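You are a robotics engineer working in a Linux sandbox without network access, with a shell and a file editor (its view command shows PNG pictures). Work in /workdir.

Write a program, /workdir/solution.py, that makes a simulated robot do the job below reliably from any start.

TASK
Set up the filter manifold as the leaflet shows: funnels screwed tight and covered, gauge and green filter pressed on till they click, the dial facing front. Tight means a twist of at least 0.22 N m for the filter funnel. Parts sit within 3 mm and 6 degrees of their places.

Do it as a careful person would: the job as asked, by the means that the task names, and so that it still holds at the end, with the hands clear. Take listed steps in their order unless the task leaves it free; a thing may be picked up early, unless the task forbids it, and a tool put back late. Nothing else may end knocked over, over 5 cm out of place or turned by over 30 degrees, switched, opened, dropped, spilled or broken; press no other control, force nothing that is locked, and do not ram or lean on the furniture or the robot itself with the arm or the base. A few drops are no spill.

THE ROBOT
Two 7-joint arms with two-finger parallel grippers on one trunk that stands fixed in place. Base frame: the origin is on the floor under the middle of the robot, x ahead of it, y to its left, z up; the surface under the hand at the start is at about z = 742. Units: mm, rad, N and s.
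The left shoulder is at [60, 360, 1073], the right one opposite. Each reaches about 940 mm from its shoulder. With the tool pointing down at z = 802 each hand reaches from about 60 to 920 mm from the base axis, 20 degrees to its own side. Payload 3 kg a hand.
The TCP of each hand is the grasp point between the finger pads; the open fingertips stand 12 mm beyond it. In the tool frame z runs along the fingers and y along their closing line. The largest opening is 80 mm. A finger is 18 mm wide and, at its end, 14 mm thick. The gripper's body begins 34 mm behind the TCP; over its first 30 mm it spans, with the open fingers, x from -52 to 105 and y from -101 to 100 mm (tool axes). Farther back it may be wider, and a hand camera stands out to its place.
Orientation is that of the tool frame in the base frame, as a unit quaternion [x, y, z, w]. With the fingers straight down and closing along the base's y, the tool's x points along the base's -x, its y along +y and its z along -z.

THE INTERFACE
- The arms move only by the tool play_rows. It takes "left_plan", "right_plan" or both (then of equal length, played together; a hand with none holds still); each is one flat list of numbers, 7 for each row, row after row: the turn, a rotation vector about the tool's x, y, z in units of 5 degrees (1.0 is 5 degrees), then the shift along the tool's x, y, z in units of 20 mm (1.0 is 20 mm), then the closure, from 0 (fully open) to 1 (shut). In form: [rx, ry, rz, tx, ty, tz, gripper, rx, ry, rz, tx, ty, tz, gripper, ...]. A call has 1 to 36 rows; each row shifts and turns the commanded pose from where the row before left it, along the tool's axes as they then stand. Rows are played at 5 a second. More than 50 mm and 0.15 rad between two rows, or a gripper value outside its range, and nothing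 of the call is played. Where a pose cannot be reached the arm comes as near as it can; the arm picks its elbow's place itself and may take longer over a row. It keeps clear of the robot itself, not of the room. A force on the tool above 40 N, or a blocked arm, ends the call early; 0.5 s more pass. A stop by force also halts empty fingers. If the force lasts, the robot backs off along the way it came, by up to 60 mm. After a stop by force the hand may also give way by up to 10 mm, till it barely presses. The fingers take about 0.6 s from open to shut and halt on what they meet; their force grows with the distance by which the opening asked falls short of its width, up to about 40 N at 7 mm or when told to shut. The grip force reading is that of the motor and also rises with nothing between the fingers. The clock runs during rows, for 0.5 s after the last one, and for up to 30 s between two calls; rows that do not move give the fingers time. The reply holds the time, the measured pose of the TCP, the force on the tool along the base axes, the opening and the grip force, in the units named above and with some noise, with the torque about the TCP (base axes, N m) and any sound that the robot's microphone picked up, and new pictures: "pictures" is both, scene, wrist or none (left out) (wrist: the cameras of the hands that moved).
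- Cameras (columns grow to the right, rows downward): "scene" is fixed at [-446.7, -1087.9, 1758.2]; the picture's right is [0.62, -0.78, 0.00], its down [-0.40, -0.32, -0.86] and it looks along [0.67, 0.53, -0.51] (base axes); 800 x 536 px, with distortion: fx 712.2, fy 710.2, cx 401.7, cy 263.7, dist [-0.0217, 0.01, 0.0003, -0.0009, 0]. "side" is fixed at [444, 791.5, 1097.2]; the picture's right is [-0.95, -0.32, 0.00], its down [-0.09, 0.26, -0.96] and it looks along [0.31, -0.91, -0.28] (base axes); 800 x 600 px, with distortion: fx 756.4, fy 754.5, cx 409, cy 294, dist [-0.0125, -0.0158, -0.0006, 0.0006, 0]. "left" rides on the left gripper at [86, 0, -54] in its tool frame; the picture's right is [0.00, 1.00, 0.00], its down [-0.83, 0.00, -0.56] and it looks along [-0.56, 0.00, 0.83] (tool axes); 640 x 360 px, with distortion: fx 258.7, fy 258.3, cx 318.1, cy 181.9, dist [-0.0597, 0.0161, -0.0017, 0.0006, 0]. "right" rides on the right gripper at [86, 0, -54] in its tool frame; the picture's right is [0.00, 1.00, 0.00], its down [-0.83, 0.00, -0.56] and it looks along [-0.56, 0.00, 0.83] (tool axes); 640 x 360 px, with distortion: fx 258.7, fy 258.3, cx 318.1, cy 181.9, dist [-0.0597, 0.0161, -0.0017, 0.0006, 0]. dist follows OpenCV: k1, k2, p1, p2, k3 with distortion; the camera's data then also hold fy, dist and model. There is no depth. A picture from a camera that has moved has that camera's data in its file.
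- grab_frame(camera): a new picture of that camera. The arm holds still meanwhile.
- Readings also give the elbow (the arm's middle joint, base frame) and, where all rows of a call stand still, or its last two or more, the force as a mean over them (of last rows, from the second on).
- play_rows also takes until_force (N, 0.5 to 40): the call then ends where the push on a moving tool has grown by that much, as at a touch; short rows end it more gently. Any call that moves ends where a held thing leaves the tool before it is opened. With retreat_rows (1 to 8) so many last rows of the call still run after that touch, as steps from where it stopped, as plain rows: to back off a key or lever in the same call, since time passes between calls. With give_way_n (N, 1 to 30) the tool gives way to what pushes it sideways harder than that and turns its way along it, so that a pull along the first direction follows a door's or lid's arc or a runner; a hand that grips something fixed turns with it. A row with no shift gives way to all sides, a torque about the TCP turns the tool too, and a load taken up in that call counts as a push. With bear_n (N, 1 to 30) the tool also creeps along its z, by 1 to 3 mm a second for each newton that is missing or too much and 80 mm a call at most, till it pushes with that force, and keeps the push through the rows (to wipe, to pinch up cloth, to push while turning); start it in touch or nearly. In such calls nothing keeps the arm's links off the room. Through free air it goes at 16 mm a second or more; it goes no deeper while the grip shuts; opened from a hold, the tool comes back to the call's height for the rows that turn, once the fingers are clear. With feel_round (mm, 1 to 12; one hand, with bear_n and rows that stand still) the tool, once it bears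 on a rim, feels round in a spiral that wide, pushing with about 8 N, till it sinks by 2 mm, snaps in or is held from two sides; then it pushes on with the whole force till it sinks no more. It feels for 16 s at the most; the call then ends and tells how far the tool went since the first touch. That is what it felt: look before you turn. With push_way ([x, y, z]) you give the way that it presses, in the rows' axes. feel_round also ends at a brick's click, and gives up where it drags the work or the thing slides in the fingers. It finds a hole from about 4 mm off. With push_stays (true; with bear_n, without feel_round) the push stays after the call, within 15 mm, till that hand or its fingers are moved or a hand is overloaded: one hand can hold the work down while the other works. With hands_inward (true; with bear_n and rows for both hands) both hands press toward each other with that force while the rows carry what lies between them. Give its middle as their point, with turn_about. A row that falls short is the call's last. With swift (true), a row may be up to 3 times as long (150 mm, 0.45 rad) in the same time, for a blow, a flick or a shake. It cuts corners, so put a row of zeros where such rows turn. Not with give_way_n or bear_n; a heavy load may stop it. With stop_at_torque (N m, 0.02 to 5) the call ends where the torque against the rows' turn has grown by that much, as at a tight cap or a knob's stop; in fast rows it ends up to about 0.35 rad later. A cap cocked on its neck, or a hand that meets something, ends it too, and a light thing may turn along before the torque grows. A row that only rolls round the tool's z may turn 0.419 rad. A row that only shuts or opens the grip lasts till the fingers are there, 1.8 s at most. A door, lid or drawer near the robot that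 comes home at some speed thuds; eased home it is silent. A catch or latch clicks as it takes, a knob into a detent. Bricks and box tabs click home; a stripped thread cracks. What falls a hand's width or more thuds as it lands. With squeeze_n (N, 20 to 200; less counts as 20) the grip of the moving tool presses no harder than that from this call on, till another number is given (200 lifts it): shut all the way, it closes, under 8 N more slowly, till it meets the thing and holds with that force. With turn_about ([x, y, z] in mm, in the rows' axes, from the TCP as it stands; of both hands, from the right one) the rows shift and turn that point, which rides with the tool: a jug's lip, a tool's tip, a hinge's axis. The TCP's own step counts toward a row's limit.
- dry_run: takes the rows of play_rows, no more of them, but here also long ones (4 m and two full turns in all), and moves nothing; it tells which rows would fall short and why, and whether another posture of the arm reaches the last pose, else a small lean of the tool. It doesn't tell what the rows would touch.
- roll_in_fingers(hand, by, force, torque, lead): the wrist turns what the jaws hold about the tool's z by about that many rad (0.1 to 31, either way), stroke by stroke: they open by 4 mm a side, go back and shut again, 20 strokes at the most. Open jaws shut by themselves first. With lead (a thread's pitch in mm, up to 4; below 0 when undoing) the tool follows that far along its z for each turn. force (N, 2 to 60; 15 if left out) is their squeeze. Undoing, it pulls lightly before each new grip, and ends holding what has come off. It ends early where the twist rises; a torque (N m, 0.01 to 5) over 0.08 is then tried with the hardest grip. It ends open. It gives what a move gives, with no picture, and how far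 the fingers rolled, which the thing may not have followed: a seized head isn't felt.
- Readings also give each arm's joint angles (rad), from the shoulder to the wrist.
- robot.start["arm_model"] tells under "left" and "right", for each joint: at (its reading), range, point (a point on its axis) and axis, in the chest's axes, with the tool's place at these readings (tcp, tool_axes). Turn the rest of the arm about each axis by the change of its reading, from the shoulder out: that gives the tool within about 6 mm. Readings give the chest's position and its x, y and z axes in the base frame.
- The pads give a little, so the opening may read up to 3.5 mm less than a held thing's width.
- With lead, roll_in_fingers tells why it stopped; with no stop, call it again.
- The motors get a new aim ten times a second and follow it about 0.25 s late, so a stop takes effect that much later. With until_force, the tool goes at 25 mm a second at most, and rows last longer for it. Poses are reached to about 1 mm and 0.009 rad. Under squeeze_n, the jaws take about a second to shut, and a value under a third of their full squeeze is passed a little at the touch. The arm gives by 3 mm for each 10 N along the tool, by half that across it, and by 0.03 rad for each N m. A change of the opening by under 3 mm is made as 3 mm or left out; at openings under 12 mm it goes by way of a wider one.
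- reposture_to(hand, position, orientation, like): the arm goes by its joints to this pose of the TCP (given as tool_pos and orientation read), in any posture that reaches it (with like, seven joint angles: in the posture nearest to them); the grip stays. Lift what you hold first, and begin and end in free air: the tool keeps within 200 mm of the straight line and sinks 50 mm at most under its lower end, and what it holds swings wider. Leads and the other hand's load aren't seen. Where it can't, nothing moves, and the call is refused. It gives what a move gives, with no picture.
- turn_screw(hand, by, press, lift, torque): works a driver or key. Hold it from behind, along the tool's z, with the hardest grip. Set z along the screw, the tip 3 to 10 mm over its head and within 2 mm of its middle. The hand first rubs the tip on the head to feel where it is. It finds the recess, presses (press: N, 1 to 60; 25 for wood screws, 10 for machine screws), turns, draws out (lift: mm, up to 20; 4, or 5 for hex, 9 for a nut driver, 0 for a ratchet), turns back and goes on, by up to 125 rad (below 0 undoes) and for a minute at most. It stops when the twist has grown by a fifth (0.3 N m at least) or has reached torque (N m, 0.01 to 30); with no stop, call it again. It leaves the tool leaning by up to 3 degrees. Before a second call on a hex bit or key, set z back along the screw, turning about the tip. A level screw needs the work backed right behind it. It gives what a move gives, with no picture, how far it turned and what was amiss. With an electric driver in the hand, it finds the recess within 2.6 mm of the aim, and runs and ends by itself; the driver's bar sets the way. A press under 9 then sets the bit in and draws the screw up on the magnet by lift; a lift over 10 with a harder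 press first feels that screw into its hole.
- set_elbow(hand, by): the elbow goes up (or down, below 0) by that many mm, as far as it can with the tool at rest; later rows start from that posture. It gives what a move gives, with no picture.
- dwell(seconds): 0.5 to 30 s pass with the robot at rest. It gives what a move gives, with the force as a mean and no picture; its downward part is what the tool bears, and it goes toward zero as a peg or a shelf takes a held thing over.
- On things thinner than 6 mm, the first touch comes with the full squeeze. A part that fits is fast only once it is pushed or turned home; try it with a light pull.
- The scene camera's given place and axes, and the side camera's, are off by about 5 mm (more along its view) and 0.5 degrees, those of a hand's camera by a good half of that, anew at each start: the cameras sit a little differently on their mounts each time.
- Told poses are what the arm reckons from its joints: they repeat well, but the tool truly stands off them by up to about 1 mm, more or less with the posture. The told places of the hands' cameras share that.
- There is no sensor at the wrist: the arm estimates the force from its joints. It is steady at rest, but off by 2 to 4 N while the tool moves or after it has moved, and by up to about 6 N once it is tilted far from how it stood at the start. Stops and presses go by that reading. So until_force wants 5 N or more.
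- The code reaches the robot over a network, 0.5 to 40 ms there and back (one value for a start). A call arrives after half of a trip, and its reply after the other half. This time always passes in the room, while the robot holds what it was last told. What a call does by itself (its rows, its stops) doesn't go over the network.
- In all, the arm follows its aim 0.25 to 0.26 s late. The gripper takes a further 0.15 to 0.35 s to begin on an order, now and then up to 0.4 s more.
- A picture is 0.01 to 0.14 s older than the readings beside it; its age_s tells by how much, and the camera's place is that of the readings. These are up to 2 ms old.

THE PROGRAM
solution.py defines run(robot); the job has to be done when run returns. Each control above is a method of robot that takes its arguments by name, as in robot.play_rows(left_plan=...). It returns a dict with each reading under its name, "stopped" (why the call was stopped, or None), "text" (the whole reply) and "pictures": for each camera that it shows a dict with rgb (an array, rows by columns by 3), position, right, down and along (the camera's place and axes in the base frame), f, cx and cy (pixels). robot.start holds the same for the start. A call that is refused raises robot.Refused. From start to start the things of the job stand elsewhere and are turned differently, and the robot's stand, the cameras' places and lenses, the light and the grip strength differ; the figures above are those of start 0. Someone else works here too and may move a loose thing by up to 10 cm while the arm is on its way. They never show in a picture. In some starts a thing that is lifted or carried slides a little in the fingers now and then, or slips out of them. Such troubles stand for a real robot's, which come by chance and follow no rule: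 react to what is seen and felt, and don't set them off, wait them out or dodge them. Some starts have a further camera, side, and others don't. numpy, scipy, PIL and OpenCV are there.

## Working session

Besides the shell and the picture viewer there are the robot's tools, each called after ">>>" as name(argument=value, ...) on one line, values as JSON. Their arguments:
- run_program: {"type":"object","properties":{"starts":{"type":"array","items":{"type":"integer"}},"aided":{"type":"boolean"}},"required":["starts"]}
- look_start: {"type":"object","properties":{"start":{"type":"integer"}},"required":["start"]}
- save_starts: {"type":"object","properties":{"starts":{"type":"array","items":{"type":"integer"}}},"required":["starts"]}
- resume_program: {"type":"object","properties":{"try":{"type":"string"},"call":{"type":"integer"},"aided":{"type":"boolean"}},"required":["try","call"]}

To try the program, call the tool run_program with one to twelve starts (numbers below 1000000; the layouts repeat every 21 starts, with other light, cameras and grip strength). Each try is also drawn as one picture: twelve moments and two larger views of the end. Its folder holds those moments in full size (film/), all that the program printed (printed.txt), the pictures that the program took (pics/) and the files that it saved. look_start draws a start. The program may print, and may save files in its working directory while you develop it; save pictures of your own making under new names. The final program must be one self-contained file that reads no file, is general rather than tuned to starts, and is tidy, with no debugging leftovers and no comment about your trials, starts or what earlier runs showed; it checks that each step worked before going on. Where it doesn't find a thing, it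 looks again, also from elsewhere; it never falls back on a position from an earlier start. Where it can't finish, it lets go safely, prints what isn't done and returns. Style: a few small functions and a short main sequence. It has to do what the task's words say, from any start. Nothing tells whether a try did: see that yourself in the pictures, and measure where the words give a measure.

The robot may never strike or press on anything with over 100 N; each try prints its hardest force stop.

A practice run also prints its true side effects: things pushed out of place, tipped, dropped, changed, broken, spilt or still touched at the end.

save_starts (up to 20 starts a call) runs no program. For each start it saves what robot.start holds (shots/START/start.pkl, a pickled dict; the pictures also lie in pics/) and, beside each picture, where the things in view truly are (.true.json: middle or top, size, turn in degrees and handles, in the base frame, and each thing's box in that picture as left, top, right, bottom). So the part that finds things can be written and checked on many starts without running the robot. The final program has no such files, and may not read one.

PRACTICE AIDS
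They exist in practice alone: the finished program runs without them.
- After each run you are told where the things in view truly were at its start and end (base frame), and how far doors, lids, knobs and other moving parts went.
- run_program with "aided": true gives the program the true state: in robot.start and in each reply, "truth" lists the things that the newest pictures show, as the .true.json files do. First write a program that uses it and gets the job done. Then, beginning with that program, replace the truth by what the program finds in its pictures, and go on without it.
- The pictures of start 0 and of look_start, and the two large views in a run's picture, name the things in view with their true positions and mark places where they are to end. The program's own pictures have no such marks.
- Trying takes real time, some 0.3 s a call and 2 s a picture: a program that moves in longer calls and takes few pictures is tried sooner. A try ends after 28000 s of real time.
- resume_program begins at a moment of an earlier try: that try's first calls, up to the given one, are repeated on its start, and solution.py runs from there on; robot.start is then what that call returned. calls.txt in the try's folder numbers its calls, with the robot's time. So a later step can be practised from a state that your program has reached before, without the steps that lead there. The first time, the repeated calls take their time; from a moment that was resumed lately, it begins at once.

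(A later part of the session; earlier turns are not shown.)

View /workdir/runs/023_start145/film.png

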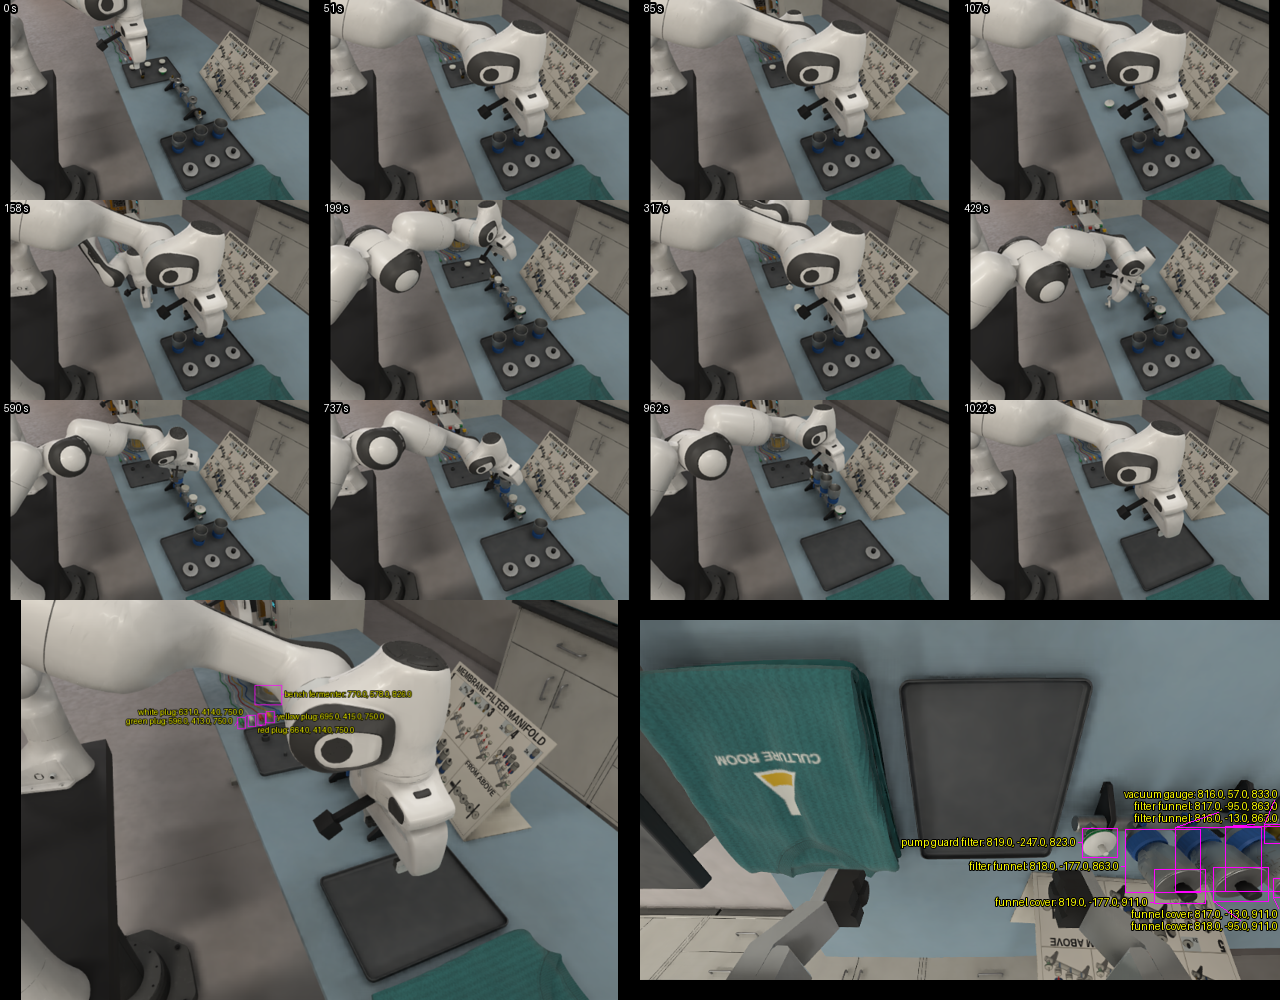

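```bash
cd /workdir && wc -l src/*.py && cat dev/build.sh && cat src/a_vision.py src/b_models.py
```

```text
  379 src/a_vision.py
  134 src/b_models.py
  155 src/c_hands.py
  282 src/d_bench.py
  266 src/e_job.py
 1216 total
#!/bin/sh
cd /workdir; cat src/[a-z]_*.py > solution.py; [ "$1" = clean ] || cat dev/wrap.py $1 >> solution.py; python3 -c "import solution" && wc -l solution.py; rm -rf __pycache__
"""Sets up the membrane filter manifold: gauge, guard filter, supports, funnels, covers."""
import re
from contextlib import suppress
from dataclasses import dataclass, field, replace
from functools import cached_property

import cv2
import numpy as np
from scipy.spatial.transform import Rotation as Rot

X, Y, Z = np.eye(3)
UPRIGHT = Rot.identity()


def norm(v):
    return np.linalg.norm(v, axis=-1)


def unit(v):
    return v / np.maximum(norm(v), 1e-9)[..., None]


def grid(*ranges):
    return np.stack(np.meshgrid(*ranges, indexing='ij'), -1).reshape(-1, len(ranges)).astype(float)


def span(reach, step):
    return step * np.arange(-(reach // step), reach // step + 1)


def turned(yaw, tilt=0, spin=0):
    return Rot.from_euler('ZYZ', np.stack(np.broadcast_arrays(yaw, tilt, spin), -1), degrees=True)


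# ---------------------------------------------------------------- shapes

class Lathe:
    """A solid of revolution. Each profile row is: radius, height, whether that circle
    shows as a line, and the colour of the face from there to the next row."""

    def __init__(self, profile, origin=(0, 0, 0), axis=Z):
        self.profile, self.origin, self.axis = profile, np.array(origin, float), np.array(axis, float)
        self.r, self.z, self.sharp = np.array([row[:3] for row in profile], float).T
        self.dr, self.dz = np.diff(self.r), np.diff(self.z)

    def placed(self, pos, rot=UPRIGHT):
        return Lathe(self.profile, pos + rot.apply(self.origin), rot.apply(self.axis))

    def frame(self, eye):
        """The eye's distance from the axis and its height, and axes whose first points at it."""
        way = eye - self.origin + [1e-3, 2e-3, 3e-3]
        out = way - self.axis * (way @ self.axis)
        return norm(out), way @ self.axis, np.array([unit(out), np.cross(self.axis, unit(out)), self.axis])

    def edges(self, eye, pitch):
        """Points and tangents along the sharp circles and the outline."""
        far, high, axes = self.frame(eye)
        points, tangents = [], []
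        for i in range(1, len(self.dr)):
            r, z = self.r[i], self.z[i]
            a = np.linspace(0, 2 * np.pi, max(4, int(2 * np.pi * r / pitch)), endpoint=False)
            below, above = [self.dz[j] * (far * np.cos(a) - r) > self.dr[j] * (high - z) for j in (i - 1, i)]
            a = a[below | above if self.sharp[i] else below ^ above]
            points.append(np.array([r * np.cos(a), r * np.sin(a), 0 * a + z]).T)
            tangents.append(np.array([-np.sin(a), np.cos(a), 0 * a]).T)
        for r, z, dr, dz in zip(self.r, self.z, self.dr, self.dz):
            c = (r + dr * (high - z) / dz) / far if dz > 2.5 else 1
            n = max(1, round(np.hypot(dr, dz) / pitch))
            for side in (1, -1) if abs(c) < 0.95 else ():
                out = np.array([c, side * np.sqrt(1 - c * c), 0])
                along = dr * out + dz * Z
                points.append(r * out + z * Z + np.outer((np.arange(n) + 0.5) / n, along))
                tangents.append(np.tile(unit(along), (n, 1)))
        return self.origin + np.vstack(points) @ axes, np.vstack(tangents) @ axes

    def skin(self, eye, around=14, along=2):
        """Points all over the faces, with their colours and sizes for the eye; thin bands count less."""
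        far, high, axes = self.frame(eye)
        i, share, a = grid(range(len(self.dr)), (np.arange(along) + 0.5) / along,
                           np.arange(around) * 2 * np.pi / around).T
        i = i.astype(int)
        r, z = self.r[i] + share * self.dr[i], self.z[i] + share * self.dz[i]
        points = self.origin + np.array([r * np.cos(a), r * np.sin(a), z]).T @ axes
        distance = norm(eye - points)
        breadth = np.maximum(self.dz[i] * (far * np.cos(a) - r) - self.dr[i] * (high - z), 0) / distance ** 2
        colours = np.array([(*row, '')[3] for row in self.profile])[i]
        return points, colours, breadth * np.minimum(breadth / 0.025, 1) ** 2 * 2 * np.pi * r / (around * along * distance)

    def hides(self, points, eye):
        """Which of the points have this solid between them and the eye."""
        far, high, axes = self.frame(eye)
        p = ((points - self.origin) @ axes.T)[:, None]
        way = unit([far, 0, high] - p)
        rise = np.where(self.dz == 0, 0.01, self.dz)
        r, dr = self.r[:-1] - 0.2 + self.dr / rise * (p[..., 2] - self.z[:-1]), self.dr / rise * way[..., 2]
        a = (way[..., :2] ** 2).sum(-1) - dr * dr
        b = (way[..., :2] * p[..., :2]).sum(-1) - r * dr
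        c = (p[..., :2] ** 2).sum(-1) - r * r
        with np.errstate(invalid='ignore', divide='ignore'):
            t = (-b + np.array([1, -1])[:, None, None] * np.sqrt(b * b - a * c)) / a
            share = (p[..., 2] + t * way[..., 2] - self.z[:-1]) / rise
            return ((t > 1) & (share >= 0) & (share <= 1)).any(axis=(0, 2))


@dataclass(eq=False)
class Kind:
    """A kind of thing; heights count from its foot."""
    name: str
    count: int
    lathes: list
    middle: float           # height of the middle of its bulk
    cue: tuple              # a colour that always shows within so many mm of the middle
    clarity: float          # share of its edges that a picture usually shows
    rests: tuple = ()       # tilts at which it can lie when fallen
    grips: tuple = ()       # height and width of where to hold it: as a rule, and when overturned
    lean: float = 0         # lean of the hand that suits it
    seat: float = 0         # height of its foot on the manifold
    depth: float = 0        # how far it slides on after it first meets its seat


GAUGE = Kind('vacuum gauge', 1, [
    Lathe([(0, 0, 0, 'brass'), (9.9, 0.4, 1, 'brass'), (9.6, 18.2, 1), (6.3, 19, 0), (6.2, 24, 0), (0, 24, 0)]),
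    Lathe([(0, -10, 0, 'dark'), (20.1, -9.8, 0), (21.7, -8.3, 0, 'black'), (21.8, 8.7, 0),
           (19.4, 10.4, 1, 'white'), (0, 10.4, 0)], 45 * Z, -X)],
    45, ('black', 24), 0.6, (74, 90, 112), ((41, 44), (45, 21)), lean=15, seat=56, depth=14)
FILTER = Kind('green filter', 1, [
    Lathe([(0, 0, 0), (10, 0, 1, 'green'), (9.8, 17.6, 1, 'white'), (24.3, 21.1, 0), (25.1, 23.1, 1, 'green'),
           (25, 27, 1), (24.3, 28.2, 0, 'white'), (4.8, 31.8, 0, 'white'), (4.1, 47.3, 0), (0, 48, 0)])],
    25, ('white', 15), 0.65, (56, 95, 136, 180), ((22, 50), (5, 20)), lean=10, seat=56, depth=14)
SUPPORT = Kind('membrane support', 3, [
    Lathe([(0, 0, 0, 'white'), (7.4, 0.7, 1), (7.4, 16, 0, 'white'), (20, 16.2, 1, 'white'),
           (19.9, 25.3, 1, 'white'), (0, 26, 0)])],
    20, ('white', 6), 0.8, (49, 90, 140, 180), ((23, 40), (3, 15)), lean=10, seat=74, depth=16)
FUNNEL = Kind('filter funnel', 3, [
    Lathe([(21, 12, 0, 'blue'), (21.1, 0, 0), (25.9, 0.7, 1, 'blue'), (25, 24, 1), (20.7, 24, 0, 'steel'),
           (29.1, 39.7, 0, 'steel'), (28.6, 79.5, 1), (26.9, 79.5, 1), (27, 40, 0), (18, 22, 0)])],
    42, ('blue', 45), 0.55, (50, 86, 180), ((68, 58), (12, 51)), lean=25, seat=80, depth=20)
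COVER = Kind('funnel cover', 3, [
    Lathe([(0, 0, 0, 'grey'), (25.6, 0.5, 0), (25.6, 5.8, 0), (29.5, 8.8, 1, 'grey'), (6.8, 9.3, 1, 'black'),
           (7.2, 12, 0), (9, 16.4, 0, 'black'), (8.6, 28.1, 0, 'black'), (0, 29, 0)])],
    12, ('grey', 24), 0.75, (25, 140, 180), ((22, 17), (7, 60)), lean=10, seat=152.8, depth=7)
PARTS = FUNNEL, SUPPORT, COVER, FILTER, GAUGE

STATIONS, NIPPLES = (81.5, 0, -81.5), (152, -152)
MANIFOLD = Kind('filter manifold', 1, [
    Lathe([(0, -172, 0), (13.9, -170, 0), (13.9, 170, 0), (0, 172, 0)], 34 * Z, Y),
    *[Lathe([(11, 45, 0), (10.9, 62.3, 0), (20.8, 70, 1), (21, 79.9, 1), (20.7, 88, 0), (19.8, 90, 1, 'grey'),
             (10.1, 90, 1), (8.2, 87.9, 1), (8, 74, 0), (0, 74, 0)], y * Y) for y in STATIONS],
    *[Lathe([(9.2, 48, 0), (9.2, 56, 0), (4.8, 56, 0, 'brass'), (4.8, 68.3, 0), (3.4, 70, 0, 'brass'), (0, 70, 0)],
            y * Y) for y in NIPPLES]],
    70, ('blue', 45), 0.52)


@dataclass(eq=False)
class Thing:
    """A thing at a pose; `extras` are the shapes of what is mounted on it, in its own axes."""
    kind: Kind
    pos: np.ndarray = field(default_factory=lambda: np.zeros(3))
    rot: Rot = field(default_factory=Rot.identity)
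    extras: tuple = ()
    score: float = 0

    def at(self, points):
        return self.pos + self.rot.apply(points)

    @cached_property
    def lathes(self):
        return [lathe.placed(self.pos, self.rot) for lathe in (*self.kind.lathes, *self.extras)]

    @cached_property
    def cloud(self):
        return np.vstack([lathe.skin(lathe.origin + 999, 48, int(lathe.dz.max() / 3) + 6)[0] for lathe in self.lathes])

    @property
    def middle(self):
        return self.at(Z * self.kind.middle)

    @property
    def tilt(self):
        return np.degrees(np.arccos(np.clip(self.rot.apply(Z)[2], -1, 1)))

    @property
    def bottom(self):
        return min(self.pos[2], *[min(s.origin[2] + s.z * s.axis[2] - s.r * norm(s.axis[:2])) for s in self.lathes])

    @property
    def grip(self):
        overturned = abs(self.rot.apply(Y)[2]) > 0.7 if self.kind is GAUGE else self.tilt > 120
        return self.kind.grips[int(overturned)]

    def matches(self, other, distance, degrees):
        turn = (self.rot.inv() * other.rot).as_rotvec(degrees=True) * [1, 1, self.kind is GAUGE]
        return norm(self.middle - other.middle) < distance and norm(turn) < degrees

    def carried(self, pos, rot):
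        """The same thing, taken as given in axes that have this pose."""
        return replace(self, pos=pos + rot.apply(self.pos), rot=rot * self.rot)

    def moved(self, shift, turn=UPRIGHT):
        """The same thing shifted, and turned about its middle."""
        return replace(self, pos=self.middle + shift + turn.apply(self.pos - self.middle), rot=turn * self.rot)

    def tipped(self, tilt):
        way = unit(np.cross(Z, self.rot.apply(Z)))
        return self.moved(0, Rot.from_rotvec(way * (tilt - self.tilt), degrees=True))

    def settled(self):
        """The same thing at the nearest tilt at which it can rest on level ground."""
        return self.tipped(min((0, *self.kind.rests), key=lambda tilt: abs(tilt - self.tilt)))

    def resting(self, spot):
        return self.moved(spot - np.r_[self.middle[:2], self.bottom])

    def hides(self, points, eye):
        return np.any([lathe.hides(points, eye) for lathe in self.lathes], axis=0)

    def edges(self, eye, pitch):
        points, tangents = map(np.vstack, zip(*[lathe.edges(eye, pitch) for lathe in self.lathes]))
        shown = ~self.hides(points, eye)
        return points[shown], tangents[shown]

    def faces(self, eye):
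        points, colours, sizes = map(np.concatenate, zip(*[lathe.skin(eye) for lathe in self.lathes]))
        shown = (colours != '') & (sizes > 0)
        shown[shown] = ~self.hides(points[shown], eye)
        return points[shown], colours[shown], sizes[shown]


# ---------------------------------------------------------------- pictures

# Least and most of log brightness, log red/green and log blue/green, measured against the grey fingers.
COLOURS = {'white': [(-0.3, -0.05, -0.09), (9, 0.07, 0.03)], 'black': [(-9, -0.1, -0.1), (-0.65, 0.1, 0.1)],
           'grey': [(-0.8, -0.05, -0.06), (9, 0.06, 0.05)], 'steel': [(-1.4, -0.25, -0.06), (9, 0.06, 0.25)],
           'blue': [(-9, -9, 0.28), (9, -0.3, 9)], 'green': [(-9, -9, -9), (9, -0.22, -0.16)],
           'brass': [(-9, 0.04, -9), (9, 0.45, -0.25)], 'dark': [(-9, -9, -9), (-0.65, 9, 9)]}
# Straight edges of a black finger pad in tool axes, y counted outward from its gripping face.
PAD_EDGES = np.array([[(8.5, 9.3, 10), (8.6, 9.4, -1.5)], [(7.7, 0.5, 10.4), (7.8, 8, 10.5)],
                      [(-9.4, 6.5, -5.1), (-9.3, 1, -5)], [(7, 8.1, -5.5), (-7, 8.1, -5.5)]])
FINGER = [grid((-10, 10), (-1, 15), (13, -5)),
          np.r_[grid((-10, 10), (6, 16), (-3,)), grid((-12, 12), (9, 27), (-23, -40))]]


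class View:
    """A hand camera's picture, with the camera's place corrected by its mounting error."""

    def __init__(self, picture, tool_pos, tool_rot, opening, mount, grey):
        self.picture, self.tool_pos, self.tool_rot, self.opening, self.grey = picture, tool_pos, tool_rot, opening, grey
        self.image = cv2.GaussianBlur(np.asarray(picture['rgb'], np.float32), (0, 0), 0.8)
        self.slopes = [cv2.Sobel(self.image, -1, *d, scale=1 / 8) for d in ((1, 0), (0, 1))]
        self.grain = 0.5 + 2 * np.median(norm(self.slopes[0][::3, ::3]))
        self.size = np.array(self.image.shape[1::-1])
        self.remount(mount)

    def remount(self, mount):
        self.eye = self.picture['position'] + self.tool_rot.apply(mount[:3])
        self.axes = Rot.from_rotvec(self.tool_rot.apply(mount[3:])).apply(
            [self.picture[k] for k in ('right', 'down', 'along')])

    @cached_property
    def tones(self):
        r, g, b = np.log((self.image + 4) / (self.grey + 4)).transpose(2, 0, 1)
        return np.dstack([(r + g + b) / 3, r - g, b - g])

    @cached_property
    def grooves(self):
        """Each pixel's edge as a complex number: twice its direction, and how clear it is."""
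        twice = ((self.slopes[0] + 1j * self.slopes[1]) ** 2).sum(2)
        twice /= abs(twice) + self.grain ** 2
        return cv2.GaussianBlur(np.dstack([twice.real, twice.imag]), (0, 0), 1) @ np.complex64([1, 1j])

    @cached_property
    def fingers(self):
        mask = np.zeros(self.image.shape[:2], np.uint8)
        for block in FINGER:
            for corners in self.project(self.on_fingers(block)):
                cv2.fillConvexPoly(mask, cv2.convexHull(corners.astype(np.int32)), 1)
        return mask > 0

    def on_fingers(self, points):
        return self.tool_pos + [self.tool_rot.apply((points + Y * self.opening / 2) * [1, side, 1]) for side in (1, -1)]

    def project(self, points):
        p = (points - self.eye) @ self.axes.T
        depth = np.maximum(p[..., 2], 0.3 * np.hypot(p[..., 0], p[..., 1]) + 1)
        x, y = p[..., 0] / depth, p[..., 1] / depth
        lens = self.picture
        k1, k2, p1, p2, k3 = lens.get('dist', np.zeros(5))
        r = np.minimum(x * x + y * y, 3)
        gain = 1 + r * (k1 + r * (k2 + r * k3)) + 2 * (p1 * y + p2 * x)
        return np.stack([lens['cx'] + lens['f'] * (x * gain + p2 * r),
                         lens['cy'] + lens.get('fy', lens['f']) * (y * gain + p1 * r)], -1)

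    def shows(self, points, others=()):
        """Which points lie inside the picture, and neither behind a finger nor behind the other things."""
        pixels = self.project(points)
        local = (points - self.tool_pos) @ self.tool_rot.as_matrix()
        shown = ((pixels > 3) & (pixels < self.size - 4)).all(-1)
        shown &= ~self.at(self.fingers, pixels) | (abs(local[..., 1]) < self.opening / 2 - 1) | (local[..., 0] > 9)
        for other in others:
            way = other.middle - self.eye
            if other.kind is MANIFOLD or (norm(np.cross(unit(points - self.eye), way)) < 50).any():
                shown &= ~other.hides(points, self.eye)
        return shown

    def at(self, layer, pixels):
        p = np.clip(np.rint(pixels), 0, self.size - 1).astype(int)
        return layer[p[..., 1], p[..., 0]]

    def looks(self, colour, points):
        """How well (0 to 1) the picture has this colour at the points."""
        tones = self.at(self.tones, self.project(points))
        return np.exp(-(((tones - np.clip(tones, *COLOURS[colour])) / (0.2, 0.05, 0.05)) ** 2).sum(-1))

    def covers(self, points):
        """Which points lie in the picture and near enough to be made out."""
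        return self.shows(points) & (norm(points - self.eye) < 450)

    def normals(self, points, tangents):
        pixels = self.project(points)
        return pixels, unit(self.project(points + 0.1 * tangents) - pixels)[:, ::-1] * [1, -1]

    def nearest_edges(self, pixels, normals, reach):
        """How far along each normal the likeliest edge lies, and how clear it is (0 to 1)."""
        steps = span(2 * reach + 0.5, 0.5)
        spots = (pixels[:, None] + steps[:, None] * normals[:, None]).astype(np.float32)
        dx, dy = [cv2.remap(slope, spots, None, cv2.INTER_CUBIC) for slope in self.slopes]
        nx, ny = normals.T[:, :, None, None]
        slope, aside = norm(dx * nx + dy * ny), norm(dx * ny - dy * nx)
        left, mid, right = slope[:, :-2], slope[:, 1:-1], slope[:, 2:]
        clear = (mid > left) * (mid >= right) * mid ** 2 / (mid ** 2 + 6 * aside[:, 1:-1] ** 2 + self.grain ** 2)
        best = np.argmax(clear * np.sqrt(mid) * np.exp(-0.5 * (steps[1:-1] / reach) ** 2), 1)
        left, mid, right, clear = [a[np.arange(len(best)), best] for a in (left, mid, right, clear)]
        return steps[best + 1] + np.clip(0.25 * (right - left) / (2 * mid - left - right + 1e-6), -0.25, 0.25), clear

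    def equations(self, points, tangents, pivot, reach):
        """Rows that tie a small shift and turn of the points to the edges found near them."""
        if not len(points):
            return np.zeros((1, 6)), np.zeros(1), np.zeros(1)
        pixels, normals = self.normals(points, tangents)
        shift = np.stack([((self.project(points + 0.1 * way) - pixels) * normals).sum(1) * 10 for way in (X, Y, Z)], 1)
        return np.c_[shift, np.cross(points - pivot, shift)], *self.nearest_edges(pixels, normals, reach)


def robust_step(equations, reach, moved, slack):
    """The step that best meets the edges within the slack, and how many of them it meets."""
    rows, offsets, clear = map(np.concatenate, zip(*equations))
    step, prior = np.zeros(6), np.linalg.inv(slack)
    for scale in (reach, reach / 1.5, reach / 2):
        weight = clear / (1 + ((offsets - rows @ step) / scale) ** 2)
        step = np.linalg.solve(rows.T * weight @ rows + prior, rows.T * weight @ offsets - prior @ moved)
    return step, clear @ np.exp(-0.5 * (offsets - rows @ step) ** 2)


def pad_edges(view):
    share = np.linspace(0, 1, 8)[:, None, None]
    points = (PAD_EDGES[:, 0] * (1 - share) + PAD_EDGES[:, 1] * share).reshape(-1, 3)
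    tangents = np.tile(unit(PAD_EDGES[:, 1] - PAD_EDGES[:, 0]), (8, 1))
    return np.vstack(view.on_fingers(points)), view.tool_rot.apply(np.r_[tangents, tangents * [-1, 1, -1]])


def calibrate(views):
    """From how a camera sees its fingers: its mounting error (shift and turn in tool axes) and its grey."""
    shifts = grid(span(13, 1.3), span(10, 0.7), span(13, 0.8))
    score = 0
    for view in views:
        points, tangents = pad_edges(view)
        slopes = cv2.GaussianBlur(np.dstack([slope.mean(2) for slope in view.slopes]), (0, 0), 1)
        slopes = view.at(slopes, view.project(points - view.tool_rot.apply(shifts)[:, None]))
        score = score + np.tanh((slopes * view.normals(points, tangents)[1]).sum(-1) / 5).mean(1)
    mount = np.r_[shifts[np.argmax(score)], 0, 0, 0]
    for reach in (3, 2, 1, 1):
        equations = []
        for view in views:
            view.remount(mount)
            rows, offsets, clear = view.equations(*pad_edges(view), view.eye, reach)
            equations.append((-rows @ np.kron(np.eye(2), view.tool_rot.as_matrix()), offsets, clear))
        mount = mount + robust_step(equations, reach, mount, np.diag([5] * 3 + [0.005] * 3) ** 2)[0]
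    flank = grid([11], [14, 17, 20], [-16, -19, -22])
    return mount, np.median([view.at(view.image, view.project(view.on_fingers(flank))) for view in views], (0, 1, 2))


# ---------------------------------------------------------------- finding things

# How far (mm, rad) a fit may stray from its first guess.
LEVEL = np.diag([10, 10, 5, 0.004, 0.004, 0.3]) ** 2
FREE = np.diag([10, 10, 5, 0.2, 0.2, 0.3]) ** 2
NUDGED = np.diag([3, 3, 0.3, 0.001, 0.001, 0.01]) ** 2
# How far (pixels) the rounds of a fit look for edges.
COARSE, FINE = (4, 2.5, 1.5, 1), (2, 1.5, 1, 1)
HAND_SHADE = 38


def colouring(thing, views, others, shifts=np.zeros((1, 3))):
    """How well the worst of a thing's colours is met, at each shift; one that fills few pixels counts little."""
    met, whole = {'': np.ones(len(shifts))}, {'': 1}
    for view in views:
        points, colours, sizes = thing.faces(view.eye)
        sizes = sizes * view.shows(points, others) * (norm(points - view.tool_pos) > HAND_SHADE)
        for c in set(colours):
            met[c] = met.get(c, 4e-4) + view.looks(c, points[colours == c] + shifts[:, None]) @ sizes[colours == c]
            whole[c] = whole.get(c, 4e-4) + sizes[colours == c].sum()
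    return np.min([met[c] / whole[c] for c in met], axis=0)


def fit(thing, views, others=(), slack=FREE, reaches=COARSE):
    """The thing moved till its edges meet the pictures', and scored by edges and colours (1 is usual)."""
    moved, first = np.zeros(6), thing
    for reach in reaches:
        equations, due = [], 0
        for view in views:
            points, tangents = thing.edges(view.eye, 2.5)
            shown = view.shows(points, others)
            equations.append(view.equations(points[shown], tangents[shown], thing.middle, reach))
            due += max(shown.sum(), min(0.65 * len(shown), 130))
        step, met = robust_step(equations, reach, moved, slack)
        moved += step
        thing = first.moved(moved[:3], Rot.from_rotvec(moved[3:]))
    return replace(thing, score=met / due / thing.kind.clarity * colouring(thing, views, others)[0])


def at_rest(thing, views, others):
    """A fitted thing as it would rest on level ground, unless the pictures speak against that."""
    level = thing.settled()
    if not level.matches(thing, 1, 6):
        level = best(fit(level, views, others, LEVEL, reaches) for reaches in (COARSE, FINE))
    return level if level.score >= 0.88 * thing.score else thing


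def slide(thing, views, shifts, others=None):
    """The thing at that one of the shifts which suits the pictures best, roughly scored."""
    scores = 0
    for view in views:
        points, tangents = thing.edges(view.eye, 5)
        weights = (view.normals(points, tangents)[1] @ [1, -1j]) ** 2
        if others is not None:
            weights *= view.shows(points, others)
        grooves = view.at(view.grooves, view.project(points + shifts[:, None]))
        scores = scores + (grooves @ weights).real / (1 + abs(weights).sum())
    best = np.argsort(scores)[-12:]
    scores = scores[best] * colouring(thing, views, others or (), shifts[best])
    return replace(thing.moved(shifts[best[np.argmax(scores)]]), score=scores.max())


def attitudes(model, fallen):
    kind = model.kind
    if kind is MANIFOLD:
        return [turned(yaw) * model.rot for yaw in span(20, 2)]
    return [turned(yaw, tilt, spin) for tilt in (0, *kind.rests * fallen)
            for spin in ([0] if kind is not GAUGE or not tilt else [0, 180] if tilt <= 90 else [90, -90])
            for yaw in (range(0, 360, 20) if tilt % 180 or kind is GAUGE else [0])]


def clash(a, b):
    """Whether two things would take up the same room."""
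    if b.kind is MANIFOLD:
        return norm(b.cloud - a.middle - 4 * Z).min() < 10
    return norm(a.middle - b.middle) < 26


def guesses(model, view, level, fallen):
    """Rough poses, on this level, at which the picture may show such a thing."""
    kind, step = model.kind, max(1.5, (view.eye[2] - level) / 130)
    side = span(130 * step, step)
    spots = (view.eye * [1, 1, 0] + grid(side, side, [level])).reshape(len(side), -1, 3)
    middles = spots + Z * (25 if fallen else kind.middle)
    colour, within = kind.cue
    near = cv2.dilate(np.uint8(view.looks(colour, middles) > 0.5), np.ones((2 * int(within / step) + 3,) * 2))
    spots = spots[(near > 0) & view.covers(middles)]
    tiles = np.rint(spots[:, :2] / (28 * step)) @ [1, 1000]
    tiles = [spots[tiles == tile] for tile in np.unique(tiles)]
    return [slide(replace(model, rot=rot).resting(tile.mean(0)), [view], tile - tile.mean(0))
            for rot in attitudes(model, fallen) for tile in tiles]


def nearest(views, thing):
    """The pictures that show the thing best."""
    views = sorted(views, key=lambda view: norm(view.eye - thing.middle))
    return [view for view in views if view.covers(thing.middle)][:3] or views[:1]


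def search(model, view, views, level, others=(), fallen=False):
    """Such things as one picture suggests, each fitted to all pictures that cover it; best first."""
    tried, found = [], []
    for guess in sorted(guesses(model, view, level, fallen), key=lambda thing: -thing.score)[:300]:
        if len(tried) == (20 if fallen else 8):
            break
        if sum(norm(guess.middle - t.middle) < 20 for t in tried) > 4 * fallen or any(clash(guess, o) for o in others):
            continue
        tried.append(guess)
        seen_in = nearest(views, guess)
        depths = np.outer(span(21, 1.5), unit(view.eye - guess.middle))
        guess = slide(guess, seen_in, depths, others) if len(seen_in) > 1 else guess
        found.append(fit(guess, seen_in, others, FREE if fallen else LEVEL))
    return sorted(found, key=lambda thing: -thing.score)


def best(things):
    return max(things, key=lambda thing: thing.score)


def track(thing, view, others, slack, shifts, turns=(UPRIGHT,), margin=1.05):
    """The thing where it was, unless the picture favours one of the shifts and turns by the margin."""
    stray = best(slide(thing.moved(0, turn), [view], shifts, others) for turn in turns)
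    stayed, strayed = [fit(guess, [view], others, slack, FINE) for guess in (thing, stray)]
    return strayed if strayed.score > stayed.score * margin else stayed


def track_held(thing, view):
    """The same for a thing between the pads, which mostly slides down and turns about their closing line."""
    across = view.tool_rot.apply(Y)
    slack = np.diag([0.2, 0.2, 2, 0.01, 0.01, 0.01]) ** 2 + np.kron(np.diag([1, 0.02]) ** 2, np.outer(across, across))
    shifts = grid(span(1.5, 0.75), np.arange(-15, 2, 0.75)) @ [np.cross(across, Z), Z]
    return track(thing, view, (), slack, shifts, Rot.from_rotvec(np.outer(span(20, 4), across), degrees=True), 1.3)
```

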